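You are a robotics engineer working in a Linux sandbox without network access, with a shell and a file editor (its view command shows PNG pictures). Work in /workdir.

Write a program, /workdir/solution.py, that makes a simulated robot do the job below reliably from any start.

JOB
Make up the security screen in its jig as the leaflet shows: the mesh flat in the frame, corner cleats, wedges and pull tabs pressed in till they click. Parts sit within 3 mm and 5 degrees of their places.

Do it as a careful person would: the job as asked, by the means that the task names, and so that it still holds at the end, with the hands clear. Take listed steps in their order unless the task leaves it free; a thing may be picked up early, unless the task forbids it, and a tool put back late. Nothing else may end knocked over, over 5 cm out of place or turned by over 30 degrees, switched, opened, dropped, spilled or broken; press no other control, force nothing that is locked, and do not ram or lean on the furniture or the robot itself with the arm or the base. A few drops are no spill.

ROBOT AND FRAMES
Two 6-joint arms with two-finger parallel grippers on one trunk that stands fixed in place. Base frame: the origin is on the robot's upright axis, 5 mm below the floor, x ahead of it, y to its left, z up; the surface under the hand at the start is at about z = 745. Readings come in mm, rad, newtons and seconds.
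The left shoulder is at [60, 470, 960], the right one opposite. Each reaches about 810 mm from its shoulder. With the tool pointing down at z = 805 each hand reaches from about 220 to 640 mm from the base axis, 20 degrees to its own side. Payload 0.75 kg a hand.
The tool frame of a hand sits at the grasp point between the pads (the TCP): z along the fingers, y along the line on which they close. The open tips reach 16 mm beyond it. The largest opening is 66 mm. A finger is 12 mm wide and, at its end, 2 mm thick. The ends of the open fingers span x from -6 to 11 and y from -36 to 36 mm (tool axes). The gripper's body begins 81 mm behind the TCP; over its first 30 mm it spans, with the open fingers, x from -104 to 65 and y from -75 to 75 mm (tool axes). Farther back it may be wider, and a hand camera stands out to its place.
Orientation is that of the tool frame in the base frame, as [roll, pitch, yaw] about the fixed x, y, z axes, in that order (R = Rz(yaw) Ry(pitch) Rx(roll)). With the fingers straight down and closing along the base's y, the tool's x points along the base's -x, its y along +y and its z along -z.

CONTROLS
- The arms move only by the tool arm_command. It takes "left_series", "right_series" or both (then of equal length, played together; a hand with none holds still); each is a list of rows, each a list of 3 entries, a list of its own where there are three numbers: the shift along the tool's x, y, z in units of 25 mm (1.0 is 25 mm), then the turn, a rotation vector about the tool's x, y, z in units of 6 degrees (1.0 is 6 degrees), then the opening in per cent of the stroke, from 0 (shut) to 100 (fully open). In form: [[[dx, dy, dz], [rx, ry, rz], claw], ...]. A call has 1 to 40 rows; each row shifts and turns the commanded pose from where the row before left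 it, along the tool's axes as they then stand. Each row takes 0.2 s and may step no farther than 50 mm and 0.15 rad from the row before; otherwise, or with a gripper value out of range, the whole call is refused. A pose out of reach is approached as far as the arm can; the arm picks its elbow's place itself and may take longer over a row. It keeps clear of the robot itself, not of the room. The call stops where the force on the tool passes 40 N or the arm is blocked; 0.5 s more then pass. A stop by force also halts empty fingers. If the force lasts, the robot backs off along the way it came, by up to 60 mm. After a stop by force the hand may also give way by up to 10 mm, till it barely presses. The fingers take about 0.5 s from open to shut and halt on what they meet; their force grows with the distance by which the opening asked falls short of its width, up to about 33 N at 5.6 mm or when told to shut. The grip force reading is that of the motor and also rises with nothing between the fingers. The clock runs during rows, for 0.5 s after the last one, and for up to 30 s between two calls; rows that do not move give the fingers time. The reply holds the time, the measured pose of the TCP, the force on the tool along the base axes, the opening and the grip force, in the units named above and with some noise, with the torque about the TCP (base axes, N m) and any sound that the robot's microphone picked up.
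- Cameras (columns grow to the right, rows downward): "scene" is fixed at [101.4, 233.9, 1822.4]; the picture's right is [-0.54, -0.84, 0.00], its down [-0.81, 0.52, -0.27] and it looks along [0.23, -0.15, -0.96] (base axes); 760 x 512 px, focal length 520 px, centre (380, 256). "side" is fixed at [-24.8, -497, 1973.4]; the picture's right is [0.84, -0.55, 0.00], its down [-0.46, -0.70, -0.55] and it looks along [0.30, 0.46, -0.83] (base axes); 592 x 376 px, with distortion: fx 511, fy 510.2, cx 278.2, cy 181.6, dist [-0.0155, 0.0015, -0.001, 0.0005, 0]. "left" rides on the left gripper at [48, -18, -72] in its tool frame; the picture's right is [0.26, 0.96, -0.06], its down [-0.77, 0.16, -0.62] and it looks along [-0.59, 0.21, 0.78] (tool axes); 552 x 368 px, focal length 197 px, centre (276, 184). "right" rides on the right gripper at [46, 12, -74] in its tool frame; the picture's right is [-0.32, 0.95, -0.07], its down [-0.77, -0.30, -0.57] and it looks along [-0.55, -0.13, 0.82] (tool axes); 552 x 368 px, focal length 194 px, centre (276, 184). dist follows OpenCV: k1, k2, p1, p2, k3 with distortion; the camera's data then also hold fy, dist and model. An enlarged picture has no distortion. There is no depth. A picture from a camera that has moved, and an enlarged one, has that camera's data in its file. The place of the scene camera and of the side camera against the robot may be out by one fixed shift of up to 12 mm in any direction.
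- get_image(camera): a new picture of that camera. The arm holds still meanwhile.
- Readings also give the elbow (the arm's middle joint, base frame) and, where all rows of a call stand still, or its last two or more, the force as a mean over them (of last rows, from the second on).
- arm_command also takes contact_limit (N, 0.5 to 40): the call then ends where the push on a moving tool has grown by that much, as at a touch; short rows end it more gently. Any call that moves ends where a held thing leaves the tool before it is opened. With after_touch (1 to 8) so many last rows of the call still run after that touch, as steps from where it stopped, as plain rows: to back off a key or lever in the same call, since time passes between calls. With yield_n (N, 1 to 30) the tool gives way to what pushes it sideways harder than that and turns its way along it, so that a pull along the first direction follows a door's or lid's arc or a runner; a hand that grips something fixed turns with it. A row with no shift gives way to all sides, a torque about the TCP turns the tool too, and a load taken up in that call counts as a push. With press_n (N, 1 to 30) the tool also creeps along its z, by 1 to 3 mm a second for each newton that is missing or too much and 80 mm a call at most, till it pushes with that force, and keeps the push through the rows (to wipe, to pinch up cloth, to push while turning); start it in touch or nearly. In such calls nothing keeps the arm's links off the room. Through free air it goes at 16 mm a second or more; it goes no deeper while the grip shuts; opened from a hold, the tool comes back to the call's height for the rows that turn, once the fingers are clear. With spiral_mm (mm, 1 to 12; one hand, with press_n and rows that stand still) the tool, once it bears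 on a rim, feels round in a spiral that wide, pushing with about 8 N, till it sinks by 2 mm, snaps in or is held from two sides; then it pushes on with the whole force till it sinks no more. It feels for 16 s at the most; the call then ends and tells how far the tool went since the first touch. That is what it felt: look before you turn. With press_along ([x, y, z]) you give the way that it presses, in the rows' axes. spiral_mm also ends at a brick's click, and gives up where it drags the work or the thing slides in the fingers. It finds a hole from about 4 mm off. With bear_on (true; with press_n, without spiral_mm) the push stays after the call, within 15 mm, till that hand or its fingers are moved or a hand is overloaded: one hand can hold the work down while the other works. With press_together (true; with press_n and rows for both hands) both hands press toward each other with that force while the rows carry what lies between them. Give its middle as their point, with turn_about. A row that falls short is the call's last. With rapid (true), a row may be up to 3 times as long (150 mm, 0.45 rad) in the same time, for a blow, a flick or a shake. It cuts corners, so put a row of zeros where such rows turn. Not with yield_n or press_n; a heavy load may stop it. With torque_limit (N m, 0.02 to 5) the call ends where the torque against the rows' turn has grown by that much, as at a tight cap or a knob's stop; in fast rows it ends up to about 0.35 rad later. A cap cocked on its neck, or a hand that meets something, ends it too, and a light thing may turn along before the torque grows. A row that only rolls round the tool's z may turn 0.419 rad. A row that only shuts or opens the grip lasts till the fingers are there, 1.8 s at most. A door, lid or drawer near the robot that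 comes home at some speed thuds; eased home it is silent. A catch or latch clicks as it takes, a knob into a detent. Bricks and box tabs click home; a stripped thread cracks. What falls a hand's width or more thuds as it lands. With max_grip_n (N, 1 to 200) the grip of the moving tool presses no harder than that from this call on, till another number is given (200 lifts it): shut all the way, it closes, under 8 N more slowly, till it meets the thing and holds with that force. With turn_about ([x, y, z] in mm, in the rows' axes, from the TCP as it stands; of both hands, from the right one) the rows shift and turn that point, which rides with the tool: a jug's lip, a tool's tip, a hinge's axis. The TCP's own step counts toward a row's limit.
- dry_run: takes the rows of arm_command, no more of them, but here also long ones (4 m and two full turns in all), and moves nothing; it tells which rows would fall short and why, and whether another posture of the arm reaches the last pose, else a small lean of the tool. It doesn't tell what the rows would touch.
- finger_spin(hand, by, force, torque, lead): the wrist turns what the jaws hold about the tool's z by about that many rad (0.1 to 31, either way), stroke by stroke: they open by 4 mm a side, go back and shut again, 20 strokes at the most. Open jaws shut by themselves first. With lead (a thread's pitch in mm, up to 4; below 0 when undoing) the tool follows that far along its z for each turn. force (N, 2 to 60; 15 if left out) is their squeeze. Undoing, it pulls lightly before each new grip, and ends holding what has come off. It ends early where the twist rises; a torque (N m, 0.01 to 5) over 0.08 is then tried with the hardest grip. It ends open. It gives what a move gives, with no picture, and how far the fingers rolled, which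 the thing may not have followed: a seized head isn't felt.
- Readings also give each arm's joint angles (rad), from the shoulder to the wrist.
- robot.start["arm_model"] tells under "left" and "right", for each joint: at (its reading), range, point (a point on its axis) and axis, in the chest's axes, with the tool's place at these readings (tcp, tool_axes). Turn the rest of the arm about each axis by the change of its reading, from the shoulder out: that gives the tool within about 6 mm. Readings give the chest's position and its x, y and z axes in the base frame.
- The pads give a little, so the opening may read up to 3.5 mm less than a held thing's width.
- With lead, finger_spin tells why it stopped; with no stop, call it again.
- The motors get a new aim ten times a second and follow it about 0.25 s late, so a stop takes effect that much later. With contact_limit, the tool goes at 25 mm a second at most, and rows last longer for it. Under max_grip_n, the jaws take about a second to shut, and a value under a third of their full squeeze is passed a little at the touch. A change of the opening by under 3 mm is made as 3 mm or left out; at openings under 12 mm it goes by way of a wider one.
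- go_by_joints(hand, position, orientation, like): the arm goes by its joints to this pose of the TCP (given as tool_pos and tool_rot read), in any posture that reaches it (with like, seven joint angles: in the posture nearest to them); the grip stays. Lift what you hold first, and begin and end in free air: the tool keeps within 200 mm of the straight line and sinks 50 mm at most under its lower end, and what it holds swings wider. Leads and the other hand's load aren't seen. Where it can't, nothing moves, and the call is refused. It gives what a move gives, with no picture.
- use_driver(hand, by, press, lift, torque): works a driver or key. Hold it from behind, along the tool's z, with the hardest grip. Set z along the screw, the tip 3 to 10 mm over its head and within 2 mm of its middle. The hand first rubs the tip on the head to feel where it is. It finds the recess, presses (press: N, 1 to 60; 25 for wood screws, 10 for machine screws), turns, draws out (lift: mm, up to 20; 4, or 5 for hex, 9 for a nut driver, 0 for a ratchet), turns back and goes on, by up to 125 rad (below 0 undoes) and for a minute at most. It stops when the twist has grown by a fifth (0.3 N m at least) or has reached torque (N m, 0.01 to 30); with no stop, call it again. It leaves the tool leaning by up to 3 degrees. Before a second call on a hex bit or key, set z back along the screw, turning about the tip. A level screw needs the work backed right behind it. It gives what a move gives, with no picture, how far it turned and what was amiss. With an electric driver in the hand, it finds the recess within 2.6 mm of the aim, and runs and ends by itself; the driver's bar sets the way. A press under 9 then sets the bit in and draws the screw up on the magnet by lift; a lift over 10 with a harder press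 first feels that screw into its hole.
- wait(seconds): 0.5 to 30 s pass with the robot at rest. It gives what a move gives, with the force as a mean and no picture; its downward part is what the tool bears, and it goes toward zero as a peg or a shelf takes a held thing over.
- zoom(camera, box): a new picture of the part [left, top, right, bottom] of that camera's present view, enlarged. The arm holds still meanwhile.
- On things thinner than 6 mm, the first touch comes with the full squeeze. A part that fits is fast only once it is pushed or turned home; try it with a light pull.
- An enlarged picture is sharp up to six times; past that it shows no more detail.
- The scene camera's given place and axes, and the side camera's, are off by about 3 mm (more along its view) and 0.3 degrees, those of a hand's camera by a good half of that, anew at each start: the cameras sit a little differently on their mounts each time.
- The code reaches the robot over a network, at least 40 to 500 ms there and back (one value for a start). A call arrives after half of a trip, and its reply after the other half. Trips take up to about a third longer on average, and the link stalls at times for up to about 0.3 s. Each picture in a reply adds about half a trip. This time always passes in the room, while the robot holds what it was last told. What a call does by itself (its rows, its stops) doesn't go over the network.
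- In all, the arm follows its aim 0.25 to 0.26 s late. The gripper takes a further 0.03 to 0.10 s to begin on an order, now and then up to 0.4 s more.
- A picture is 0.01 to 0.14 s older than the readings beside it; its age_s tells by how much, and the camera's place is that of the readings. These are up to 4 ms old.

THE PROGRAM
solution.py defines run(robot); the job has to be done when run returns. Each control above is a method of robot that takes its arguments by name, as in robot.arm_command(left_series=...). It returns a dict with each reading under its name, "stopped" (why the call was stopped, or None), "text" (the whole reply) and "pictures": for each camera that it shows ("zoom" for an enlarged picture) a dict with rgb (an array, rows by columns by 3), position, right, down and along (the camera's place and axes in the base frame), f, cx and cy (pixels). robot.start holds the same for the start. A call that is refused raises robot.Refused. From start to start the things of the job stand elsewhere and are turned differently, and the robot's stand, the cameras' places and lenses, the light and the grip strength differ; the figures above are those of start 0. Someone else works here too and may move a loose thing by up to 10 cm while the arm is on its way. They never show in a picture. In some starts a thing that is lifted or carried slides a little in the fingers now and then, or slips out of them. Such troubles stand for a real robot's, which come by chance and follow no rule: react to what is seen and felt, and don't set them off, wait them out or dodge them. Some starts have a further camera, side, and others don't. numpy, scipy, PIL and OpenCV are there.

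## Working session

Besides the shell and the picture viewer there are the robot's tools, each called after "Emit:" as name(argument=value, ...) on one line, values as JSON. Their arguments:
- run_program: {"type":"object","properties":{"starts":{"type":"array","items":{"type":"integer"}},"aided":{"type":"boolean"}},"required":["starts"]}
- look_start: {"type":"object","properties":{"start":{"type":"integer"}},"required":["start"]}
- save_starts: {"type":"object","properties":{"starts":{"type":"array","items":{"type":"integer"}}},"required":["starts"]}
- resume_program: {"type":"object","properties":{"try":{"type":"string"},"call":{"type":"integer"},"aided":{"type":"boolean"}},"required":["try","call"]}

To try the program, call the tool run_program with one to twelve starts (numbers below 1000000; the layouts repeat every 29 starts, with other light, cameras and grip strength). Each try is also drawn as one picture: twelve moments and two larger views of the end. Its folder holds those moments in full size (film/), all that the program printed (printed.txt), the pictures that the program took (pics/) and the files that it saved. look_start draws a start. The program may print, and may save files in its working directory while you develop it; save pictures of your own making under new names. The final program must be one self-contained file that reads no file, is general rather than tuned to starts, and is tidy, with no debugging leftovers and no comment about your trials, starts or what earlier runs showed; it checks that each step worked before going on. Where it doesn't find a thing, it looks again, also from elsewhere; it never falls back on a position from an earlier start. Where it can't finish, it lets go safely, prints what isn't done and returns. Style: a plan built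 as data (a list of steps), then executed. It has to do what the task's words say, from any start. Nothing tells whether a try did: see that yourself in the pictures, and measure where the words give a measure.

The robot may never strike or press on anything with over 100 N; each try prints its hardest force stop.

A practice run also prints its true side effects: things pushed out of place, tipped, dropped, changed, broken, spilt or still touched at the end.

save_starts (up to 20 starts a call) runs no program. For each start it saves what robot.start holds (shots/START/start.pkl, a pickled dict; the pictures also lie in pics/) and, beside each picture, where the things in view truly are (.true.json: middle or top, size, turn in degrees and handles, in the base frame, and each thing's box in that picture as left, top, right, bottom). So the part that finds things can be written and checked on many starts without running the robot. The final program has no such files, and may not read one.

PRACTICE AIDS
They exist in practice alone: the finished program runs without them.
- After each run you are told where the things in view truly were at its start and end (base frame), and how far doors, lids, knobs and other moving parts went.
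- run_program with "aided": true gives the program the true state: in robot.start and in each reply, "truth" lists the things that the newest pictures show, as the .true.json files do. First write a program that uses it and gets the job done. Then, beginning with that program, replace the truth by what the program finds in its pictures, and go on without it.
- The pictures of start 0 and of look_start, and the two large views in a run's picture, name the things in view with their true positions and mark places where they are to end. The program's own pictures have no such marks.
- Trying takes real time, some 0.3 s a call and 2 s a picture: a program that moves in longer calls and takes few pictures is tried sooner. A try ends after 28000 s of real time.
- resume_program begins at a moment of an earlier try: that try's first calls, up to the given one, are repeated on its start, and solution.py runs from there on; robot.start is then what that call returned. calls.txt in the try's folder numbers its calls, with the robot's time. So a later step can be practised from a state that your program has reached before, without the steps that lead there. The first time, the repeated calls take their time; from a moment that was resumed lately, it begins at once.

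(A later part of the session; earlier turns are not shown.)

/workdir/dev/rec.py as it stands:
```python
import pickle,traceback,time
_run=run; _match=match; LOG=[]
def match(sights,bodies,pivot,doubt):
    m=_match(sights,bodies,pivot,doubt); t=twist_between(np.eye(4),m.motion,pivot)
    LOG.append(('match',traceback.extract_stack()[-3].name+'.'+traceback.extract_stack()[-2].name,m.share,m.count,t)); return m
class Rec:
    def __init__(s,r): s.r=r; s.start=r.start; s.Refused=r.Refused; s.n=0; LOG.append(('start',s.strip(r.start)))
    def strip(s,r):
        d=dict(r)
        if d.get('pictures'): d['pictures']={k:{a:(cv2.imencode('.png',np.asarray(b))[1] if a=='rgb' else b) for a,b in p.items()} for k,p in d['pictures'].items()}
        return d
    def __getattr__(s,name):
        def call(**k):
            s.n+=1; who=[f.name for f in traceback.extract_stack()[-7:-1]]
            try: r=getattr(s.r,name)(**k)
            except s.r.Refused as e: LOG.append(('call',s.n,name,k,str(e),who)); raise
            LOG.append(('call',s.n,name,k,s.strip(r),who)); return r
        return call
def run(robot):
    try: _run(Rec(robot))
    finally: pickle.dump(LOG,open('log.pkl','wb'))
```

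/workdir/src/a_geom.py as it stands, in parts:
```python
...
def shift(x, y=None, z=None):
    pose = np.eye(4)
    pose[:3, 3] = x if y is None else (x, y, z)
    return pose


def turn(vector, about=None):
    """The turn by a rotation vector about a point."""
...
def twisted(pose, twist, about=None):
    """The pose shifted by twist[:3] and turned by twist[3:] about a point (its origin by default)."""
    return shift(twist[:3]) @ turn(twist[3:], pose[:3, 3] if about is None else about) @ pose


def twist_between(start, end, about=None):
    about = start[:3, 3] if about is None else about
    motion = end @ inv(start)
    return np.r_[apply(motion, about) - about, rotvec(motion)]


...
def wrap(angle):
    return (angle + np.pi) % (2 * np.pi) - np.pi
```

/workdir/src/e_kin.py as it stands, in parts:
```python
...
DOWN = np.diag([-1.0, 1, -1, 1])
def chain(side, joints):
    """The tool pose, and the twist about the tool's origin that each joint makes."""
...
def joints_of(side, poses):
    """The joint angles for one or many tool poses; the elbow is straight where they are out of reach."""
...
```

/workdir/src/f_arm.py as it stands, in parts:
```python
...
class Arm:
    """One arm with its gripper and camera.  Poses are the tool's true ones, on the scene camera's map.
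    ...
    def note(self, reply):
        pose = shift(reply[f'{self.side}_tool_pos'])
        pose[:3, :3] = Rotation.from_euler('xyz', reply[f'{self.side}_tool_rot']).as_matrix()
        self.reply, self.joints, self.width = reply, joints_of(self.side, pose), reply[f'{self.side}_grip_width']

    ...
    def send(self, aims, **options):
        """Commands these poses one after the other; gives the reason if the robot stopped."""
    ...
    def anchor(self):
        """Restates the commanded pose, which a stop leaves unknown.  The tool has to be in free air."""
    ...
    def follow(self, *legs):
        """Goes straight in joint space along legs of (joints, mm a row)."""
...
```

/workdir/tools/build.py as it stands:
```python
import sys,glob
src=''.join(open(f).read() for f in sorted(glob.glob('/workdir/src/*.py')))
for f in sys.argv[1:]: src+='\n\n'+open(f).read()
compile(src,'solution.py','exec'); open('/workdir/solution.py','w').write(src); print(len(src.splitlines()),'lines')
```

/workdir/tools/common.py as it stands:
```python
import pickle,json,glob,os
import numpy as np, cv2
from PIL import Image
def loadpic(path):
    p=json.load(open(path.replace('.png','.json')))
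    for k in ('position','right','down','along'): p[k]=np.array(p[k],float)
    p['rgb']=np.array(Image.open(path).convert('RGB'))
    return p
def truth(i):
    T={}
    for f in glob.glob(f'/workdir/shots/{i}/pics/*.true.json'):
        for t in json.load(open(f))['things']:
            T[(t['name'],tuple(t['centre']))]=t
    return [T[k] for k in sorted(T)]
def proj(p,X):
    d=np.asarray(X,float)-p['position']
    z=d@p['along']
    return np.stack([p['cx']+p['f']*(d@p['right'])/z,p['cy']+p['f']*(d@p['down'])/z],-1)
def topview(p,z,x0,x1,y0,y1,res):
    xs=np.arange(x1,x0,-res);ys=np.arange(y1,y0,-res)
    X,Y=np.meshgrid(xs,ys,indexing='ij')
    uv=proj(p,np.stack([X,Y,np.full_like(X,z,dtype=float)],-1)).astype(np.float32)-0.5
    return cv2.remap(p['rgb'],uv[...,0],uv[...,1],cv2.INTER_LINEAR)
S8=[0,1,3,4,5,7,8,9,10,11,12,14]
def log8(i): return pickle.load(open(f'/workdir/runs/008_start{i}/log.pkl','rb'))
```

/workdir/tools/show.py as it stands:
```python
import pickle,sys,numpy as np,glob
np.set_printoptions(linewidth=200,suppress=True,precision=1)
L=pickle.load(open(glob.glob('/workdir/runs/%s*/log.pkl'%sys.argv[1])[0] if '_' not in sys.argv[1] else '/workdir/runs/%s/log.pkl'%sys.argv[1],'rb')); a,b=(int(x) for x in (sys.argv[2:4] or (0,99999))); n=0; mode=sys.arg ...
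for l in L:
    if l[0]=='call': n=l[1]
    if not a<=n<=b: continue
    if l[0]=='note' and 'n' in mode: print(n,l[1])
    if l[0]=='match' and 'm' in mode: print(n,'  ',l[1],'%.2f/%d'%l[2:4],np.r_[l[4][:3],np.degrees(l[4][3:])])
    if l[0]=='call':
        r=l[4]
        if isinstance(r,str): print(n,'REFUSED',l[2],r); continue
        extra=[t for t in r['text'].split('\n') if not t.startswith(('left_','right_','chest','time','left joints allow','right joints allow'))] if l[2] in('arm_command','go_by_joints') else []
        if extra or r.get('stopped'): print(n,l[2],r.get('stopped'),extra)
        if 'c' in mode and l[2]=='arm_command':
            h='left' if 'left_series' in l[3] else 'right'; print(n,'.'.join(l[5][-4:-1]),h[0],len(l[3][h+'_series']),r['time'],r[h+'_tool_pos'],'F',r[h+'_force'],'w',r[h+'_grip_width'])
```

```bash
cd /workdir && python3 tools/show.py 011 22 200 | cut -c1-130 | sed 's/  */ /g'
```

```text
22 find.examine 0.77/109 [ 0.1 -0.4 -0. 0.9 0. -10.8]
22 find.examine 0.35/51 [-1.2 1.5 -0. -0. -2.6 -9.7]
22 find.examine 0.48/78 [ -0.8 0.3 -0. 0.3 0. -11.2]
22 find.examine 0.32/52 [ -1.3 1.5 -0. -0. 1.3 -12.8]
22 find.examine 0.55/72 [ 3.1 4.8 -0. 4.2 0. -10.7]
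22 find.examine 0.27/37 [-8.4 -1.4 -0. 0.1 -6.7 -8.9]
23 find.examine 0.34/48 [ -1.2 -1.2 0. 2.1 0.8 -10. ]
23 find.examine 0.41/56 [-0.3 -0.8 0. 1.9 -5.3 -7. ]
23 find.examine 0.32/50 [-1.8 -0.1 0. 0.2 0.1 -8.2]
23 find.examine 0.75/107 [-0.1 -2.1 -0. 0.4 -1.1 -7.6]
23 find.examine 0.36/46 [-1.9 3.4 -0. -3. -0.9 -8.8]
23 find.examine 0.52/70 [ 8.5 -1.3 0. 0.4 -1. -7.2]
24 survey.examine 0.59/298 [ 7.2 0.2 -0.1 0.1 0.2 0. ]
24 survey.examine 0.24/100 [ 0.1 -8.2 -0. 0.8 0.1 0. ]
24 STEP long bar left cost 0.05
25 arrive [0.1 0.1 0.6 0.1 0.1 0. ] lag [ 4.9 -4.7 1.1 0.8 -9.5 6.1]
26 look.learn 0.70/314 [-0.2 -6.9 6.3 -2.4 -1.2 -1.2]
26 learn_fingers.learn 0.70/132 [ 1.6 1.5 1.6 -0.1 0.1 -0. ]
27 arrive [-2.1 -0.6 -2.9 -0.1 0.4 -0.2] lag [ 6.2 -8.1 -3.2 9.1 -2.8 -10. ]
28 look.learn 0.81/353 [-0.2 0.5 -1.1 0.1 0.1 -0.1]
28 learn_fingers.learn 0.81/140 [ 0.2 0.2 0.4 -0.2 0.2 -0. ]
29 arrive [ 1.2 -0. 0.1 0. -0.3 -0.1] lag [ 5.8 -8.8 -0.7 -6.2 -1.7 5.3]
30 look.learn 0.78/210 [ 1.5 -0.7 -0.7 -0.2 -0.2 0.1]
30 learn_fingers.learn 0.76/123 [-0. 0.1 0.3 -0.2 0.1 -0. ]
31 arrive [ 0.1 -0.3 0.8 -0.1 0. -0. ] lag [ 5.2 -7.7 -0.2 -2.9 -3.7 3. ]
32 look.learn 0.78/343 [-0.2 0.5 0.2 -0.1 0.1 0.1]
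32 learn_fingers.learn 0.77/129 [ 0. 0. 0.2 -0.2 0.1 -0. ]
33 arrive [ 0.3 0. -0.9 -0. -0.2 -0.2] lag [ 5.7 -8.2 -3.1 5.5 2.1 -10.5]
34 look.learn 0.77/195 [-0.2 0.4 -0.6 0.2 -0.1 0. ]
34 learn_fingers.learn 0.82/129 [ 0. 0. 0.2 -0.2 0.1 -0.1]
35 arrive [0.9 0.5 1.5 0. 0.1 0.2] lag [ 4.7 -8.4 3.5 5.7 -5.8 -10. ]
36 refind.learn 0.66/251 [-1.7 1. 0.3 -0.5 1.5 -0. ]
37 arrive [ 0. -1. -0. -0.2 -0.1 0.1] lag [ 5. -7.8 3. 10.6 -4.5 -10.8]
38 refind.learn 0.71/277 [ 0. 0.1 -0.2 -0.1 -0.3 -0. ]
39 arrive [-0.7 0.7 -0.8 0.5 0.1 -0. ] lag [ 7.1 -9. 0.9 0.7 -4.1 -2.4]
40 glide [ -0. -0. -16.2] err [ 0.1 -0.2 0.3 0. 0.1 -0.2]
42 glide [ 0. 0. 35.] err [-1.3 0.8 -2.2 0.1 0.6 0.5]
43 pick.watch_load 0.82/319 [ 0.3 -0.3 -0.5 0. -0.1 0.1]
44 arrive [-0.9 1.5 -2.8 -0. 0.4 -0. ] lag [ 4.5 -10.8 -5.6 5.5 -1.7 -2.2]
45 look.learn 0.75/168 [-0.4 -0.3 -0.5 0. -0. -0. ]
45 bring.watch_load 0.77/306 [-0.1 0.5 -0.2 -0.2 0.7 0.1]
46 arrive [ 0.1 -0.3 -0.5 -0. -0.2 0.3] lag [ 5.7 -9.7 -9.5 3.1 4.8 3.6]
47 arrive [-0.3 -0.4 -0. 0.2 0.3 0. ] lag [ 6.4 -13.7 -1.1 2.8 -4.7 6. ]
48 look.learn 0.74/177 [ 0.1 -0.3 0.4 -0. -0. 0. ]
48 bring.watch_load 0.68/266 [-0. 0.1 0. -0. 0.1 0. ]
49 glide [ -0. -0. -11.8] err [ 0.4 0.5 1.1 0.1 -0.1 0. ]
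50 look.learn 0.76/174 [ 0. -0. 0. -0. -0. 0.]
50 run.watch_load 0.63/247 [-0. 0.2 0. 0.2 0.1 0. ]
50 in seat [0.2 0.4 1.1 0.3 0.4 0.1]
52 glide [ 0. 0. 30.] err [-1.7 1.7 -6.6 0.7 0.7 -0.1]
53 look.learn 0.76/217 [-0.1 0.1 0.5 0. -0. 0. ]
53 refind.learn 0.61/241 [ 0.1 -0.3 -0.7 -0.5 -0.2 -0. ]
53 STEP long bar left cost 0.39
55 arrive [ 0.7 -0.9 -0.8 -0. 0. -0.3] lag [ 7.3 -17.8 4.2 3.7 -4.4 -8.1]
56 refind.learn 0.61/237 [ 1. -0.5 0.2 0.6 -0.1 0.1]
57 arrive [ 1. 0.1 1.8 -0.3 0. -0. ] lag [ 4.8 -18.2 12.5 11.2 -9.3 -15.2]
58 refind.learn 0.62/243 [-0.4 -0.3 -0.8 0.1 0.1 0. ]
59 arrive [-3.4 0.2 -3.2 0.5 0.5 0.3] lag [ 8. -17.9 0.1 3.9 -10.8 -4.9]
60 arrive [ 2.9 -0.1 2.9 -0.2 -0.5 -0.2] lag [ 6.3 -17.5 8.9 6.3 -8.4 -9.6]
61 arrive [-1.6 0.2 -1.1 0.2 0.4 0.1] lag [ 7.2 -17.8 6.1 4.7 -12.8 -8.4]
62 glide [ -0. -0. -15.9] err [ 3.6 -0.6 3.4 -0.2 -0.8 -0.1]
64 glide [ 0. 0. 35.] err [-3.1 0.3 -9.9 -0.1 1.2 0. ]
65 pick.watch_load 0.75/290 [ 0.1 -0.1 0.3 -0.1 -0.3 -0.2]
67 arrive [ 2.7 1. 3.5 -0.4 -0.4 -0.3] lag [ 0.5 -10.6 5.6 1.9 -13.2 -9.3]
68 look.learn 0.73/199 [ 0.2 0.4 -0.3 0. 0. 0.1]
68 bring.watch_load 0.73/283 [ 0. -0.1 -0.1 0.1 0.4 -0. ]
69 arrive [-1.6 -0.6 -0.9 0.2 -0.1 0.2] lag [ 5.9 -10.4 2.2 -5.2 -7.7 3.7]
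70 arrive [ 0.6 -0.2 -0.3 -0. -0. -0. ] lag [ 5.2 -12.3 4.7 -4.9 -8. 2.5]
71 arrive [-0.4 -0.1 1.3 -0.1 -0.1 0.1] lag [ 6.2 -7.8 1.1 -3.9 -5.7 4.4]
72 look.learn 0.66/141 [-0.5 -0.2 0.1 0.1 -0.1 0. ]
72 bring.watch_load 0.66/258 [ 0. -0. 0.1 -0. -0. 0. ]
73 glide [ -0. -0. -13.1] err [ 0.1 0.6 0.3 -0. 0. 0.1]
74 look.learn 0.66/116 [-0.6 0.3 -0.1 0.1 -0.1 -0. ]
74 run.watch_load 0.64/250 [ 0. -0.2 0.1 0. 0. -0. ]
74 in seat [-0.3 0.2 0.3 -0.3 0.1 0.2]
76 glide [ 0. 0. 30.] err [ 0.7 1.7 -0.8 0.3 0.1 0.2]
77 look.learn 0.75/210 [ 0. -0.2 0.5 0.1 -0. 0.1]
77 refind.learn 0.66/257 [ 0.2 -0.2 0.2 -0.1 0. 0. ]
77 STEP short bar left cost 0.24
78 arrive [ 2.9 0.2 1.5 0.1 -0.3 0.1] lag [ 7.7 -6.2 7.7 -7.5 -5.3 11. ]
79 refind.learn 0.58/220 [-1. -0.5 0.4 -0.2 0. -0.1]
80 arrive [-0.4 -0.1 0.2 -0.1 -0.1 -0. ] lag [ 7. -4.7 5.7 -4.1 -5.3 6.8]
81 refind.learn 0.61/239 [ 0.2 -0.1 0.2 -0.3 -0.1 0.1]
82 glide [ -0. -0. -17.1] err [-0.9 1.1 0.6 0.2 0.2 0.2]
84 glide [ 0. 0. 35.] err [ 2.6 0.8 2.8 0.1 -0. -0.2]
85 pick.watch_load 0.69/271 [-0.2 0.2 -0.3 -0.1 -0.2 0.1]
87 arrive [-0.3 3.1 -6.6 0.5 0.8 0.1] lag [ 2.2 -14. 4.1 13. -7.8 -13.9]
88 look.learn 0.69/111 [ 0.9 -0.9 -0.4 0.1 -0.1 0. ]
88 bring.watch_load 0.80/296 [-0.1 -0.1 -0.2 0.1 0. -0. ]
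89 arrive [-0. 0.4 -0.8 0.1 -0. 0.1] lag [ 2.2 -14.6 2.5 11.5 -7.1 -10.7]
90 arrive [-0.4 -0.1 -2.1 0.1 0. -0.5] lag [ 2.5 -15.5 -3.1 11.6 0.7 -17.4]
91 arrive [ 0.7 -0.8 2.9 0.1 -0.4 0.4] lag [ 4.7 -16.2 6.7 4.5 -8.6 -8.8]
92 arrive [ 0.5 0.5 -0. -0. -0.1 -0.2] lag [ 3.4 -13.4 0.7 4.1 -3. -11.8]
93 look.learn 0.66/151 [-0.1 0.1 0.2 0. -0.1 0. ]
93 bring.watch_load 0.74/278 [ 0. -0. 0.1 -0.1 0.2 0. ]
94 glide [ -0. -0. -18.5] err [ 1.8 0.6 4.3 -0.2 -0.2 0.3]
95 look.learn 0.68/187 [ 0.2 -0.1 -0.1 0. -0.2 0. ]
95 run.watch_load 0.72/266 [-0. 0.1 0. 0.1 -0.4 0. ]
95 in seat [ 1.9 -0.3 4.2 -0.5 -0.2 0.1]
97 glide [ 0. 0. 30.] err [-2.3 1.3 -7.4 0.9 0.9 -0.4]
98 look.learn 0.69/211 [-0. -0.3 1.2 0.1 -0.1 0. ]
98 refind.learn 0.67/249 [-2.4 0.1 -3. 0.5 0.4 -0.3]
98 STEP short bar left cost 0.05
99 arrive [ 2.5 -1.5 3.3 -0.2 -0.6 0.1] lag [ 5.7 -4.1 5.6 0.3 -7. -4.7]
100 refind.learn 0.62/210 [-0.5 0.6 0.4 -0.3 0.5 -0.1]
101 arrive [ 0.8 1. -0.1 -0.1 -0. 0.2] lag [ 0.1 -4.5 5.8 1.6 -5.4 -8.7]
102 refind.learn 0.65/250 [-0. -0. 0.1 0. -0.1 0. ]
103 glide [ -0. -0. -16.7] err [ 0. -0.1 0.5 -0. -0. -0.1]
105 glide [ 0. 0. 35.] err [ 2.6 -3. 2.5 -0.8 -0.3 -0.5]
106 pick.watch_load 0.77/297 [ 0. 0.7 -0. 0.3 -0. 0.1]
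107 arrive [-3. -0.5 -2.8 -0.1 0.4 -0.2] lag [ 2.6 -6.9 -0.6 9.2 -1.2 -14. ]
108 look.learn 0.80/263 [-0.3 -0.3 -0.1 -0. -0. 0. ]
108 bring.watch_load 0.75/280 [ 0. -0. -0.1 -0.1 -0.3 0.1]
109 arrive [ 0.6 -0.6 0.1 0.1 0.2 -0.2] lag [ 2. -10.4 7. 13.4 -8.8 -22.2]
110 arrive [-0.6 0.2 -0.8 -0.1 -0.2 0.1] lag [ 3.2 -9.6 1.3 9.3 -1.4 -14.9]
111 look.learn 0.75/239 [-0.2 0.3 -0.3 -0. 0.1 0. ]
111 bring.watch_load 0.67/247 [-0. -0. -0. 0. 0.1 -0. ]
112 glide [ -0. -0. -17.9] err [ 0.9 -0.6 0.5 -0.1 -0.2 -0.1]
113 look.learn 0.74/223 [-0.1 0.2 -0.1 -0.1 0.1 0. ]
113 run.watch_load 0.63/229 [ 0.1 -0. 0.2 -0.1 -0.3 0.1]
113 in seat [ 0.3 0.4 0.5 -0.4 -0.4 0.1]
115 glide [ 0. 0. 30.] err [-0.4 -0.7 -1.1 0. 0.4 -0.3]
116 look.learn 0.80/320 [-0. -0. 0.1 -0. 0. 0. ]
116 refind.learn 0.59/204 [ 0.1 -0. -0.1 0.2 -0.4 0.1]
116 STEP cleat left cost 0.01
117 arrive [ 1.7 -0.1 1.6 0.1 -0. -0.5] lag [ 0.9 -9.2 8.2 6.3 -10. -2.9]
118 look.learn 0.73/273 [ 0.8 0.7 -0.3 0. -0.1 -0. ]
118 refind.learn 0.84/96 [ 0.4 -0.2 -0.9 -1. 0.2 -0. ]
119 arrive [-1.1 -0.2 0. -0.1 -0.2 -0. ] lag [ 4.6 -6.2 2.5 3.2 -3.1 2.3]
120 look.learn 0.73/248 [ 0.4 -0.1 -0.3 -0.1 -0.1 -0. ]
120 refind.learn 0.79/103 [-0.1 -0.3 0.2 -0. 0.2 -0.1]
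121 glide [ -0. -0. -13.5] err [-0.1 0. 0.7 0.2 0. -0.1]
123 glide [ 0. 0. 35.] err [ 0.9 -0.5 1.5 0. 0. -0.1]
124 look.learn 0.73/263 [-0.1 0. -0.2 0. -0.1 0. ]
124 pick.watch_load 0.71/82 [ 0.5 0.1 -0.5 1.4 -1.2 -0. ]
125 arrive [ 0.1 -0. -0.3 -0.1 0. -0.2] lag [ 3.5 -6.9 2.2 5.9 -1.4 -3.4]
126 look.learn 0.77/211 [-0.3 0.4 0. 0. -0.1 -0.1]
126 bring.watch_load 0.86/133 [-0.1 -0.3 0.5 -1.2 -1.4 -0.1]
127 arrive [-0.6 -0. 0.2 -0.1 0.1 0.2] lag [ 3.3 -5.4 0.3 9.3 -1.1 -1.8]
128 arrive [-0.1 -0.6 0.5 0.1 0.1 -0.1] lag [ 4.7 -6.5 4.5 8.8 -7.1 -1.6]
129 look.learn 0.75/198 [-0.2 -0.1 0.1 0. 0. -0.1]
129 bring.watch_load 0.88/137 [-0. 0. 0.1 -0.3 -0.1 -0.1]
130 arrive [-0.4 0.8 -0.6 -0. -0. -0.1] lag [ 3.6 -5.3 -0.2 8.8 -2.7 -4.7]
131 arrive [ 0.5 0.2 -0. 0.2 -0.3 0.1] lag [ 5.5 -5.4 -0.1 0.4 -1.4 3.9]
132 arrive [-0.4 -0.5 -0.2 0.1 0.5 0.1] lag [ 4.6 -9.8 7. 7.5 -11.8 -0.6]
133 look.learn 0.74/195 [ 0.1 0.2 -0. 0.1 0.1 -0. ]
133 bring.watch_load 0.88/137 [ 0. -0. 0. 0. -0.1 -0. ]
134 glide [ -0. -0. -12.8] err [ 0.7 0.6 1. -0. 0. -0.2]
135 look.learn 0.68/189 [0.3 0.1 0.3 0.1 0.2 0.2]
135 run.watch_load 0.90/140 [-0. -0. 0.2 0. 0.1 -0.1]
135 in seat [ 0.4 0.1 1.4 0.1 0.4 -0.2]
137 glide [ 0. 0. 30.] err [ 0.5 0. 0.8 0.1 0.1 -0.1]
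138 look.learn 0.74/221 [0.4 0. 0.3 0.1 0.1 0. ]
138 refind.learn 0.90/131 [-0.2 0.2 -0.7 0.3 0.7 -0. ]
138 STEP cleat left cost 0.01
139 arrive [ 0.1 0.4 0.7 -0.1 -0.1 -0.4] lag [ 4.8 -6.7 4.2 5.2 -10.2 -5.3]
140 look.learn 0.78/263 [ 0.1 -0.3 -0.1 0.1 -0. 0.1]
140 refind.learn 0.85/71 [ 0.3 0. -1.1 0.5 -0.7 -0. ]
141 arrive [-0.1 -0. -0.5 -0.4 -0.1 0.1] lag [ 3.8 -4.4 -2.5 8.1 1.3 -6.7]
142 look.learn 0.79/215 [ 0.1 -0.2 0.4 -0. -0. 0. ]
142 refind.learn 0.78/67 [ 0.2 -0.1 0.1 0.1 -0.5 -0. ]
143 glide [ -0. -0. -12.5] err [-0.5 1. -0.7 0.3 0.2 -0.1]
145 glide [ 0. 0. 35.] err [ 1.1 -0.6 1.1 -0.2 -0.2 -0.1]
146 look.learn 0.79/251 [ 0.2 -0.2 0.4 0.1 -0. 0. ]
146 pick.watch_load 0.48/27 [ 0.3 0. -0.3 0.1 -0.1 -0.1]
147 arrive [-0.2 -0.6 -2.1 0.2 0.4 0.2] lag [ 5.1 -12.6 5.1 8. -5.2 -2.6]
148 look.learn 0.80/320 [ 0.1 0.2 -0.6 0.1 0.1 0.1]
148 bring.watch_load 0.54/51 [-0.2 -0.1 -0.1 1.5 0. 0.2]
149 arrive [-0.2 0.3 0.4 0.2 -0.1 0.1] lag [ 6.2 -10.8 3.2 3.8 -5.1 1.5]
150 look.learn 0.77/306 [-0.2 0.2 -0.1 0.1 0.1 0.1]
150 bring.watch_load 0.64/61 [-0. -0.1 0.1 -0.6 -0.2 0. ]
151 glide [ -0. -0. -13.6] err [ 0.5 0.3 2. -0. 0. -0.1]
152 look.learn 0.75/300 [-0.4 -0.3 0.1 0.1 0. 0.1]
152 run.watch_load 0.71/61 [ 0.1 -0.1 0.2 -1.7 0.1 0.2]
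152 in seat [ 0.4 0.1 2. -2. -0.5 0.3]
154 glide [ 0. 0. 30.] err [-0.9 1.3 -3.3 0.5 0.4 0.1]
155 look.learn 0.78/317 [ 0.1 0.3 0.7 -0.1 0. 0. ]
155 refind.learn 0.74/75 [-0.9 0. -0.4 3.3 -0. -0.4]
```

View /workdir/runs/011_start0/film.png

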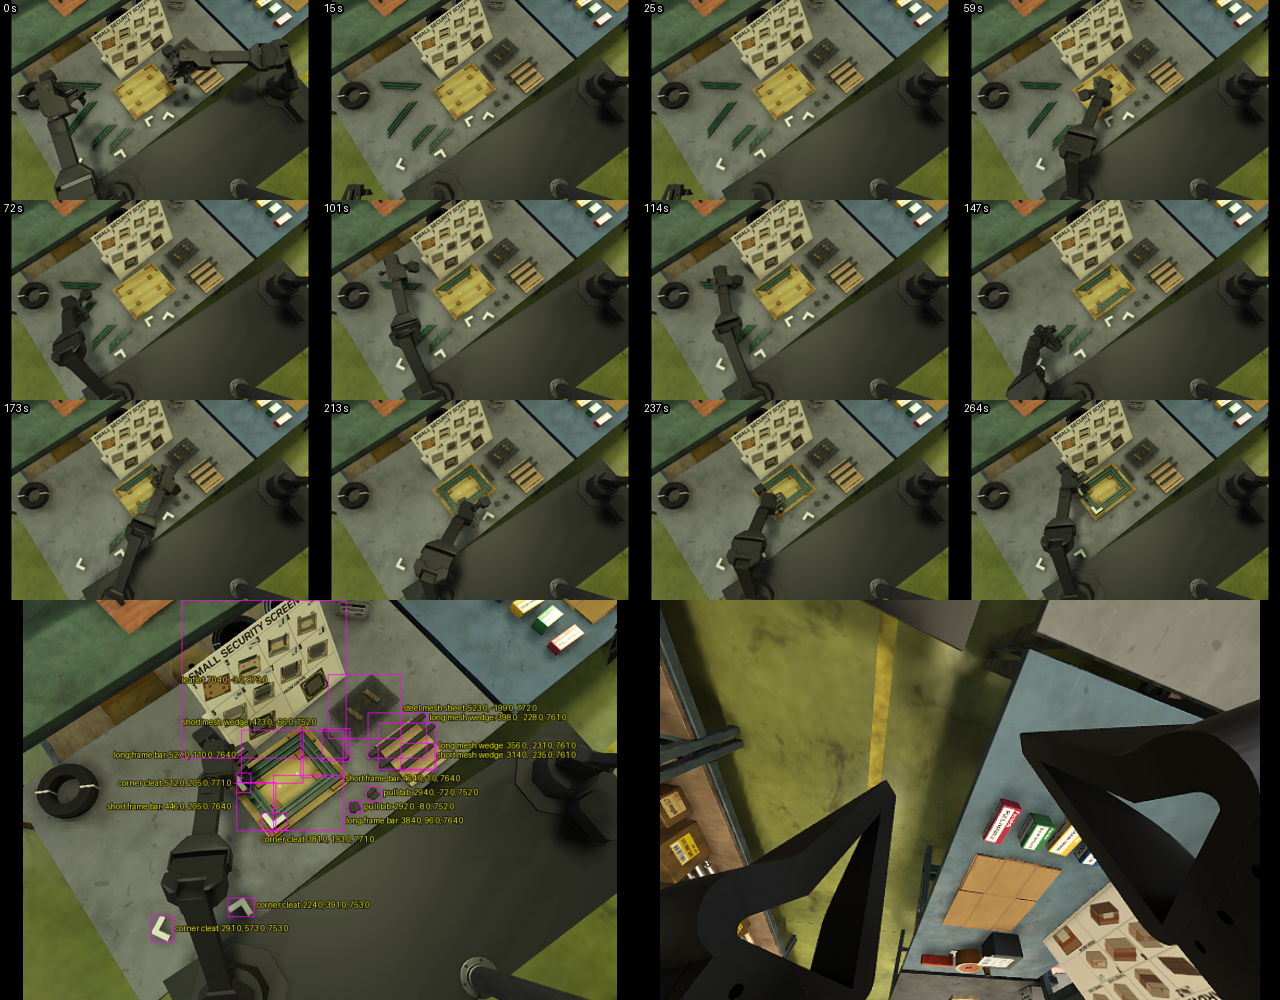

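```bash
cd /workdir && python3 - <<'E'
exec(open('/workdir/dev/env.py').read())
np.set_printoptions(precision=1)
L=pickle.load(open('runs/010_start0/log.pkl','rb'))
for tag in('zero','tiny','waist','pitch'):
    print(tag)
    R=[l for l in L if l[0]==tag][:4 if tag in('zero','tiny') else 17]
    for l in R:
        T=chain('left',l[1])[0];M=chain('left',l[2])[0]
        e=Rotation.from_matrix(T[:3,:3]).as_euler('xyz');m=Rotation.from_matrix(M[:3,:3]).as_euler('xyz')
        print(((l[1]-l[2])*1000).round().astype(int),T[:3,3],(e*1000).round().astype(int),(M-T)[:3,3],(wrap(m-e)*1000).round().astype(int))
E
```

```text
zero
[  0 -14  -7  -2  -8   2] [452. 110. 830.] [3142    0 2402] [-4.3  4.  -9.6] [ -2 -30   1]
[  0 -14  -7  -2  -8   2] [452. 110. 830.] [3142    0 2402] [-4.3  4.  -9.6] [ -2 -30   1]
[  0 -14  -7  -2  -8   2] [452. 110. 830.] [3142    0 2402] [-4.3  4.  -9.6] [ -2 -30   1]
[  0 -14  -7  -2  -8   2] [452. 110. 830.] [3142    0 2402] [-4.3  4.  -9.6] [ -2 -30   1]
tiny
[  0 -14  -7  -2  -8   2] [452. 110. 830.] [3142    0 2402] [-4.3  4.  -9.6] [ -2 -30   1]
[  0 -14  -7  -2  -8   2] [452. 110. 830.] [3142    0 2402] [-4.3  4.  -9.6] [ -2 -30   1]
[  0 -14  -7  -2  -8   2] [452. 110. 830.] [3142    0 2402] [-4.3  4.  -9.6] [ -2 -30   1]
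[  0 -14  -7  -2  -8   2] [452. 110. 830.] [3142    0 2402] [-4.3  4.  -9.6] [ -2 -30   1]
waist
[  0 -14  -7  -2  -8   2] [452. 110. 830.] [3142    0 2402] [-4.3  4.  -9.6] [ -2 -30   1]
[  1 -14  -7  -2  -8   2] [452.4 110.4 830. ] [3142    0 2403] [-4.7  3.6 -9.6] [ -2 -30   0]
[  2 -14  -7  -2  -8   2] [452.7 110.8 830. ] [3142    0 2404] [-5.   3.2 -9.6] [ -2 -30  -1]
[  3 -14  -7  -2  -8   2] [453.1 111.2 830. ] [3142    0 2405] [-5.4  2.8 -9.6] [ -2 -30  -2]
[  5 -15  -5  -2 -10   2] [453.4 111.6 830. ] [3142    0 2406] [-5.5  2.2 -9.3] [ -2 -30  -3]
[  6 -15  -5  -2 -10   2] [453.8 112.  830. ] [3142    0 2407] [-5.9  1.8 -9.3] [ -2 -30  -4]
[  6 -14  -6  -2  -5   2] [454.2 112.4 830. ] [3142    0 2408] [-5.7  1.1 -9.4] [ -2 -26  -5]
[  6 -14  -8   2   2   2] [454.5 112.8 830. ] [3142    0 2409] [-5.1 -0.1 -9.4] [  2 -19  -4]
[  6 -14  -7   2   2   2] [454.9 113.1 830. ] [3142    0 2410] [-5.1 -0.1 -9.4] [  2 -19  -4]
[  5 -15  -7   2   4   2] [455.2 113.5 830. ] [3142    0 2411] [-4.5 -0.2 -9.6] [  2 -17  -3]
[  5 -14  -7   2   4   1] [455.6 113.9 830. ] [-3142     0  2412] [-4.5 -0.1 -9.6] [  2 -17  -4]
[  6 -14  -7   2   4   1] [455.9 114.3 830. ] [3142    0 2413] [-4.8 -0.5 -9.6] [  2 -17  -5]
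[  6 -15  -5   2   1   2] [456.3 114.7 830. ] [3142    0 2414] [-4.9 -0.4 -9.5] [  2 -19  -4]
[  6 -15  -5   2   1   1] [456.6 115.1 830. ] [3142    0 2415] [-4.8 -0.4 -9.5] [  2 -19  -5]
[  7 -14  -8   2   2   0] [457.  115.5 830. ] [3142    0 2416] [-5.3 -0.3 -9.4] [  2 -19  -6]
[  8 -14  -8  -1   2   2] [457.4 115.9 830. ] [3142    0 2417] [-5.7 -0.7 -9.4] [ -1 -19  -7]
[  9 -14  -8   1  -2   1] [457.7 116.3 830. ] [-3142     0  2418] [-6.7 -0.3 -9.7] [  1 -24  -8]
pitch
[  9 -15  -6  -2   0   1] [460.5 119.5 830. ] [3142    0 2426] [-5.9 -0.9 -9.6] [ -2 -21  -9]
[  9 -15  -6  -2   1   1] [460.4 119.6 830. ] [3142   -1 2426] [-5.8 -1.  -9.6] [ -2 -20  -9]
[  9 -16  -6  -2   3   1] [460.2 119.8 830. ] [3142   -2 2426] [ -5.6  -1.2 -10. ] [ -2 -19  -9]
[  9 -15  -8  -2   7   1] [460.1 119.9 830. ] [3142   -3 2426] [ -5.4  -1.4 -10. ] [ -2 -16  -9]
[  9 -15  -8  -2   8   1] [459.9 120.  830. ] [3142   -4 2426] [ -5.2  -1.5 -10. ] [ -2 -15  -9]
[  8 -15  -7  -2   4   0] [459.8 120.2 830. ] [3142   -5 2426] [-5.2 -0.8 -9.9] [ -2 -18  -9]
[  8 -15  -7  -2   5   0] [459.6 120.3 830. ] [3142   -6 2426] [-5.  -0.9 -9.9] [ -2 -17  -9]
[  8 -15  -7  -2   6   0] [459.5 120.4 830. ] [3142   -7 2426] [-4.9 -1.  -9.9] [ -2 -16  -9]
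[  8 -15 -13  -2   9   0] [459.3 120.6 830. ] [3142   -8 2426] [ -5.5  -0.2 -11.3] [ -2 -18  -9]
[  8 -15 -12  -2   4   0] [459.2 120.7 830. ] [3142   -9 2426] [ -6.3   0.4 -11.2] [ -2 -23  -9]
[  8 -15 -12  -2   5   0] [459.  120.8 830. ] [3142  -10 2426] [ -6.1   0.3 -11.2] [ -2 -22  -9]
[  8 -16 -11  -2   5   0] [458.9 121.  830. ] [3142  -11 2426] [ -5.8   0.  -11.2] [ -2 -21  -9]
[  7 -15 -13   2   1   0] [458.7 121.1 830. ] [3142  -12 2426] [ -7.    0.9 -11.5] [  2 -27  -7]
[  7 -15 -13   2   2   0] [458.6 121.2 830. ] [3142  -13 2426] [ -6.9   0.8 -11.5] [  2 -26  -7]
[  7 -15 -13   2   3   0] [458.4 121.4 830. ] [3142  -14 2426] [ -6.7   0.6 -11.5] [  2 -25  -7]
[  6 -14 -14   2   5   0] [458.3 121.5 830. ] [3142  -15 2426] [ -6.1   0.9 -11.2] [  2 -23  -5]
[  6 -14 -14   2   6   0] [458.1 121.6 830. ] [3142  -16 2426] [ -5.9   0.8 -11.3] [  2 -22  -5]
```

```bash
cd /workdir && cat > dev/x3.py <<'E'
np.set_printoptions(linewidth=200,suppress=True,precision=1)
def run(robot):
    a=Arm(robot,'left'); rng=np.random.default_rng(0); a.opening=0
    key=int(round(robot.start['pictures']['scene']['position'][0]))
    r,lean,roll={101:(520,0,0),292:(575,0.5,0.),-133:(560,0.3,0.35)}[min((101,292,-133),key=lambda k:abs(k-key))]
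    P=shift(60,470,0)@turn(-.25*Z)@shift(r,0,1010)@turn([roll,-lean,0])@DOWN@shift(0,0,200)
    a.follow((joints_of('left',shift(0,0,60)@P),30)); a.anchor()
    def T(q): return chain('left',q)[0]
    for mode in('3+dup','3','1','2big','6','joints','1+dup'):
        out=[]
        for k in range(12):
            q=joints_of('left',twisted(P,np.r_[rng.normal(0,1,3),rng.normal(0,.006,3)]))
            hook=np.array([-12,-22,-12,-15,22,-20])*1e-3*(2 if mode=='2big' else 1)
            rows=[T(q+2.2*hook)]*2+[T(q+hook)]
            n={'3+dup':3,'3':3,'1':1,'2big':2,'6':6,'joints':0,'1+dup':1}[mode]
            rows+=[T(q+hook*(n-1-j)/n) for j in range(n)]+[T(q)]*('dup' in mode)
            a.send(rows)
            if mode=='joints': a.aim=T(q); a.adrift=True; a.anchor()
            q1=a.joints; a.note(robot.wait(seconds=.5)); R=a.reply
            F=R.get('left_mean force',R['left_force']); tau=chain('left',q)[1].T@np.r_[F,np.array(R['left_torque'])*1000]/1000
            out.append(np.r_[(q-a.joints)*1000,twist_between(T(q),T(a.joints))*[1,1,1,1e3,1e3,1e3],tau,(a.joints-q1)*1000]); LOG.append(('data',mode,q,out[-1]))
        o=np.array(out)[1:]; print(mode,'lag',o.mean(0)[:6],'sd',o.std(0)[:6],'pose sd',o.std(0)[6:12],'tau sd',(o.std(0)[12:18]*1e6/Arm.STIFFNESS))
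E
python3 tools/build.py dev/x3.py dev/rec.py
```

```text
1306 lines
```

Emit:
run_program(starts=[0,1,3], aided=true)

```text
start 0: the program ran to its end; ended at 263 s after 182 calls; force stops 0; side effects: none; picture: runs/012_start0/film.png
truly, at the start (base frame, mm): long frame bar middle [675.0, 393.0, 752.0], turned 54.0 degrees; short frame bar middle [364.0, 419.0, 752.0], turned -74.0 degrees; long frame bar middle [510.0, 473.0, 752.0], turned -66.0 degrees; short frame bar middle [299.0, 354.0, 752.0], turned -75.0 degrees; steel mesh sheet middle [523.0, -199.0, 772.0], turned -80.0 degrees; corner cleat middle [291.0, 573.0, 753.0], turned 123.0 degrees; long mesh wedge middle [398.0, -228.0, 761.0], turned -85.0 degrees; corner cleat middle [224.0, 391.0, 753.0], turned 1.0 degrees; short mesh wedge middle [314.0, -235.0, 761.0], turned 95.0 degrees; pull tab middle [292.0, -8.0, 752.0], turned -11.0 degrees; corner cleat middle [287.0, 169.0, 753.0], turned 87.0 degrees; long mesh wedge middle [356.0, -231.0, 761.0], turned -85.0 degrees; corner cleat middle [252.0, 77.0, 753.0], turned 25.0 degrees; short mesh wedge middle [473.0, -66.0, 752.0], turned 3.0 degrees; pull tab middle [294.0, -72.0, 752.0], turned -77.0 degrees; wedge board middle [335.0, -233.0, 753.0], turned -85.0 degrees
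truly, at the end (base frame, mm): long frame bar middle [675.0, 393.0, 752.0], turned 54.0 degrees; short frame bar middle [364.0, 419.0, 752.0], turned -74.0 degrees; long frame bar middle [510.0, 473.0, 752.0], turned -66.0 degrees; short frame bar middle [299.0, 354.0, 752.0], turned -75.0 degrees; steel mesh sheet middle [523.0, -199.0, 772.0], turned -80.0 degrees; corner cleat middle [291.0, 573.0, 753.0], turned 123.0 degrees; long mesh wedge middle [398.0, -228.0, 761.0], turned -85.0 degrees; corner cleat middle [224.0, 391.0, 753.0], turned 1.0 degrees; short mesh wedge middle [314.0, -235.0, 761.0], turned 95.0 degrees; pull tab middle [292.0, -8.0, 752.0], turned -11.0 degrees; corner cleat middle [287.0, 169.0, 753.0], turned 87.0 degrees; long mesh wedge middle [356.0, -231.0, 761.0], turned -85.0 degrees; corner cleat middle [252.0, 77.0, 753.0], turned 25.0 degrees; short mesh wedge middle [473.0, -66.0, 752.0], turned 3.0 degrees; pull tab middle [294.0, -72.0, 752.0], turned -77.0 degrees; wedge board middle [335.0, -233.0, 753.0], turned -85.0 degrees
3+dup lag [ 5.3 -9.9 -3.2  3.   0.   3.1] sd [0.7 1.4 2.6 1.3 3.3 1.4] pose sd [0.4 0.4 0.5 1.6 2.3 1.6] tau sd [1.  0.7 1.5 2.1 1.6 1. ]
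3 lag [  5.3 -11.   -4.8   4.6   3.1   4.1] sd [0.6 2.1 2.4 1.9 2.9 2.3] pose sd [0.4 0.4 0.6 1.9 2.8 2.4] tau sd [1.  1.  2.3 1.7 2.6 2. ]
1 lag [  4.  -10.5  -7.6   4.    6.1   4.3] sd [1.3 2.6 4.6 1.6 3.4 3.7] pose sd [0.7 0.4 0.8 1.7 1.7 2.2] tau sd [0.8 0.9 1.9 1.3 1.9 1.5]
2big lag [  5.7 -10.5  -4.5   2.4   4.6   7.3] sd [0.8 2.2 3.2 2.  3.  2.5] pose sd [0.5 0.5 0.5 1.6 2.2 2.4] tau sd [0.8 0.4 0.8 1.5 1.  1.2]
6 lag [ 5.  -6.9 -9.1  4.8  6.1  4.3] sd [0.7 2.6 3.  1.3 3.2 2.4] pose sd [0.7 0.6 1.  1.9 3.8 2.4] tau sd [0.9 1.1 2.9 1.4 3.2 1.8]
joints lag [  4.7 -10.1  -1.    1.9  -3.4   5.6] sd [1.2 1.1 2.3 2.4 2.3 4.1] pose sd [0.4 0.3 0.3 2.2 1.7 2.7] tau sd [1.1 0.7 1.4 1.6 1.6 1.1]
1+dup lag [ 4.4 -9.6 -1.7  1.3 -2.   7.2] sd [1.1 2.  3.6 2.  3.4 3.8] pose sd [0.5 0.6 0.5 1.7 2.4 2.6] tau sd [1.  0.8 1.4 2.1 1.5 1.1]

start 1: the program ran to its end; ended at 294 s after 182 calls; force stops 0; side effects: none; picture: runs/012_start1/film.png
truly, at the start (base frame, mm): long frame bar middle [493.0, 303.0, 748.0], turned -98.0 degrees; short frame bar middle [563.0, 285.0, 748.0], turned 74.0 degrees; long frame bar middle [668.0, 284.0, 748.0], turned -92.0 degrees; short frame bar middle [376.0, 269.0, 748.0], turned -73.0 degrees; steel mesh sheet middle [599.0, -198.0, 770.0], turned -120.0 degrees; corner cleat middle [348.0, 444.0, 748.0], turned 139.0 degrees; long mesh wedge middle [466.0, -270.0, 757.0], turned -75.0 degrees; corner cleat middle [380.0, 41.0, 748.0], turned 116.0 degrees; short mesh wedge middle [390.0, -291.0, 757.0], turned 105.0 degrees; pull tab middle [313.0, 42.0, 747.0], turned -80.0 degrees; corner cleat middle [323.0, 258.0, 748.0], turned -85.0 degrees; long mesh wedge middle [428.0, -281.0, 757.0], turned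 -75.0 degrees; corner cleat middle [325.0, 177.0, 748.0], turned -179.0 degrees; short mesh wedge middle [353.0, -105.0, 748.0], turned 37.0 degrees; pull tab middle [377.0, 108.0, 747.0], turned 97.0 degrees; wedge board middle [409.0, -286.0, 748.0], turned -75.0 degrees
truly, at the end (base frame, mm): long frame bar middle [493.0, 303.0, 748.0], turned -98.0 degrees; short frame bar middle [563.0, 285.0, 748.0], turned 74.0 degrees; long frame bar middle [668.0, 284.0, 748.0], turned -92.0 degrees; short frame bar middle [376.0, 269.0, 748.0], turned -73.0 degrees; steel mesh sheet middle [599.0, -198.0, 770.0], turned -120.0 degrees; corner cleat middle [348.0, 444.0, 748.0], turned 139.0 degrees; long mesh wedge middle [466.0, -270.0, 757.0], turned -75.0 degrees; corner cleat middle [380.0, 41.0, 748.0], turned 116.0 degrees; short mesh wedge middle [390.0, -291.0, 757.0], turned 105.0 degrees; pull tab middle [313.0, 42.0, 747.0], turned -80.0 degrees; corner cleat middle [323.0, 258.0, 748.0], turned -85.0 degrees; long mesh wedge middle [428.0, -281.0, 757.0], turned -75.0 degrees; corner cleat middle [325.0, 177.0, 748.0], turned -179.0 degrees; short mesh wedge middle [353.0, -105.0, 748.0], turned 37.0 degrees; pull tab middle [377.0, 108.0, 747.0], turned 97.0 degrees; rubber seal coil middle [817.0, 536.0, 817.0], turned -75.0 degrees
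3+dup lag [  6.4 -10.5  -6.    1.7  -3.3   5.5] sd [0.8 3.9 7.  3.  5.6 4.4] pose sd [0.7 0.6 1.1 2.6 3.5 3.2] tau sd [1.1 1.9 4.2 1.4 5.9 1.5]
3 lag [  6.5 -12.6  -0.3   2.   -5.    6.4] sd [1.1 3.5 5.3 2.6 4.  4.6] pose sd [0.7 0.6 1.4 1.5 3.3 3.2] tau sd [1.2 1.4 2.8 1.6 3.7 1.2]
1 lag [  3.9 -12.1  -5.9   1.3  -3.1   5.2] sd [2.7 3.5 5.  3.7 4.6 5.4] pose sd [1.3 1.3 2.3 3.1 6.5 2.2] tau sd [1.2 3.7 7.3 1.6 9.5 1.8]
2big lag [  5.2 -11.7  -2.5   2.1  -4.2   6.5] sd [1.  4.1 7.9 2.8 5.4 2.9] pose sd [0.7 0.5 1.  1.8 2.8 1.6] tau sd [1.2 1.6 3.4 0.9 4.4 1.7]
6 lag [  5.6 -13.2  -6.6   1.3  -1.9   6.9] sd [0.9 2.9 6.1 2.3 5.8 2.9] pose sd [1.1 0.6 2.1 2.1 5.6 2.1] tau sd [1.2 3.3 6.9 1.4 9.3 1. ]
joints lag [  4.4 -11.6  -4.6   1.1  -3.8   4.7] sd [0.7 2.4 4.5 3.2 4.6 3.3] pose sd [0.9 0.4 1.5 2.7 5.  2.1] tau sd [1.1 2.4 5.3 1.6 7.3 1.6]
1+dup lag [  2.7 -12.5  -1.1   3.4  -5.1   3.3] sd [1.6 4.6 8.1 1.9 7.1 3.3] pose sd [0.6 0.9 1.2 2.1 4.  1.9] tau sd [0.7 1.6 3.2 1.1 4.2 1.6]

start 3: the program ran to its end; ended at 251 s after 182 calls; force stops 0; side effects: none; picture: runs/012_start3/film.png
truly, at the start (base frame, mm): long frame bar middle [632.0, 351.0, 756.0], turned -99.0 degrees; short frame bar middle [506.0, 390.0, 756.0], turned 74.0 degrees; long frame bar middle [398.0, 357.0, 756.0], turned 74.0 degrees; short frame bar middle [325.0, 328.0, 756.0], turned -113.0 degrees; steel mesh sheet middle [532.0, -178.0, 775.0], turned -65.0 degrees; corner cleat middle [315.0, 549.0, 757.0], turned -100.0 degrees; long mesh wedge middle [373.0, -280.0, 765.0], turned -102.0 degrees; corner cleat middle [579.0, 29.0, 757.0], turned 59.0 degrees; short mesh wedge middle [294.0, -263.0, 765.0], turned 78.0 degrees; pull tab middle [279.0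, 170.0, 756.0], turned -10.0 degrees; corner cleat middle [240.0, 224.0, 757.0], turned 84.0 degrees; long mesh wedge middle [333.0, -272.0, 765.0], turned -102.0 degrees; corner cleat middle [261.0, -64.0, 757.0], turned -32.0 degrees; short mesh wedge middle [267.0, -140.0, 756.0], turned 171.0 degrees; pull tab middle [255.0, 469.0, 756.0], turned 52.0 degrees; mesh rest middle [537.0, -177.0, 762.0], turned -82.0 degrees
truly, at the end (base frame, mm): long frame bar middle [632.0, 351.0, 756.0], turned -99.0 degrees; short frame bar middle [506.0, 390.0, 756.0], turned 74.0 degrees; long frame bar middle [398.0, 357.0, 756.0], turned 74.0 degrees; short frame bar middle [325.0, 328.0, 756.0], turned -113.0 degrees; steel mesh sheet middle [532.0, -178.0, 775.0], turned -65.0 degrees; corner cleat middle [315.0, 549.0, 757.0], turned -100.0 degrees; long mesh wedge middle [373.0, -280.0, 765.0], turned -102.0 degrees; corner cleat middle [579.0, 29.0, 757.0], turned 59.0 degrees; short mesh wedge middle [294.0, -263.0, 765.0], turned 78.0 degrees; pull tab middle [279.0, 170.0, 756.0], turned -10.0 degrees; corner cleat middle [240.0, 224.0, 757.0], turned 84.0 degrees; long mesh wedge middle [333.0, -272.0, 765.0], turned -102.0 degrees; corner cleat middle [261.0, -64.0, 757.0], turned -32.0 degrees; short mesh wedge middle [267.0, -140.0, 756.0], turned 171.0 degrees; pull tab middle [255.0, 469.0, 756.0], turned 52.0 degrees; rubber seal coil middle [819.0, 540.0, 821.0], turned 42.0 degrees
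3+dup lag [  5.7 -11.6  -4.8   4.8  -1.9   7. ] sd [1.4 1.5 3.1 2.9 2.2 3.7] pose sd [0.7 0.5 1.1 2.4 3.5 2.6] tau sd [2.3 1.9 4.  3.2 5.  1.1]
3 lag [  5.5 -14.4   0.7   6.4  -5.    4.4] sd [0.9 1.9 4.4 2.5 3.8 3.3] pose sd [0.6 0.5 0.9 2.2 3.2 2.1] tau sd [2.1 1.7 3.6 3.  4.5 1.5]
1 lag [  2.8 -12.5  -2.4   6.2  -3.2   4.7] sd [1.3 2.6 3.9 3.  3.9 3.2] pose sd [0.3 0.5 0.9 2.2 2.4 2.3] tau sd [2.3 1.  2.2 2.2 2.8 1.8]
2big lag [  3.7 -11.4  -5.5   8.5  -0.3   3.8] sd [1.3 2.6 4.8 1.9 4.  2.6] pose sd [0.5 0.6 1.3 2.1 2.8 1.8] tau sd [1.8 1.  2.1 2.4 2.9 1.7]
6 lag [  5.3  -7.4 -11.6   5.8  -0.4   5.9] sd [0.9 2.5 5.2 2.6 1.6 2. ] pose sd [1.2 0.4 1.7 3.3 3.9 1.9] tau sd [2.3 2.8 6.1 3.7 7.8 1.6]
joints lag [  4.4 -10.6  -5.1   5.5  -3.1   5.4] sd [1.2 3.  5.2 2.9 5.  3.1] pose sd [0.9 0.5 1.6 3.  5.3 2.1] tau sd [2.9 2.5 5.2 3.8 6.7 1.4]
1+dup lag [  4.2 -14.1   2.2   5.2  -6.5   4.4] sd [1.2 2.9 5.5 2.9 3.8 3.8] pose sd [0.5 0.5 0.9 1.7 2.9 2.1] tau sd [2.1 1.2 3.1 1.9 4.3 1.3]
```

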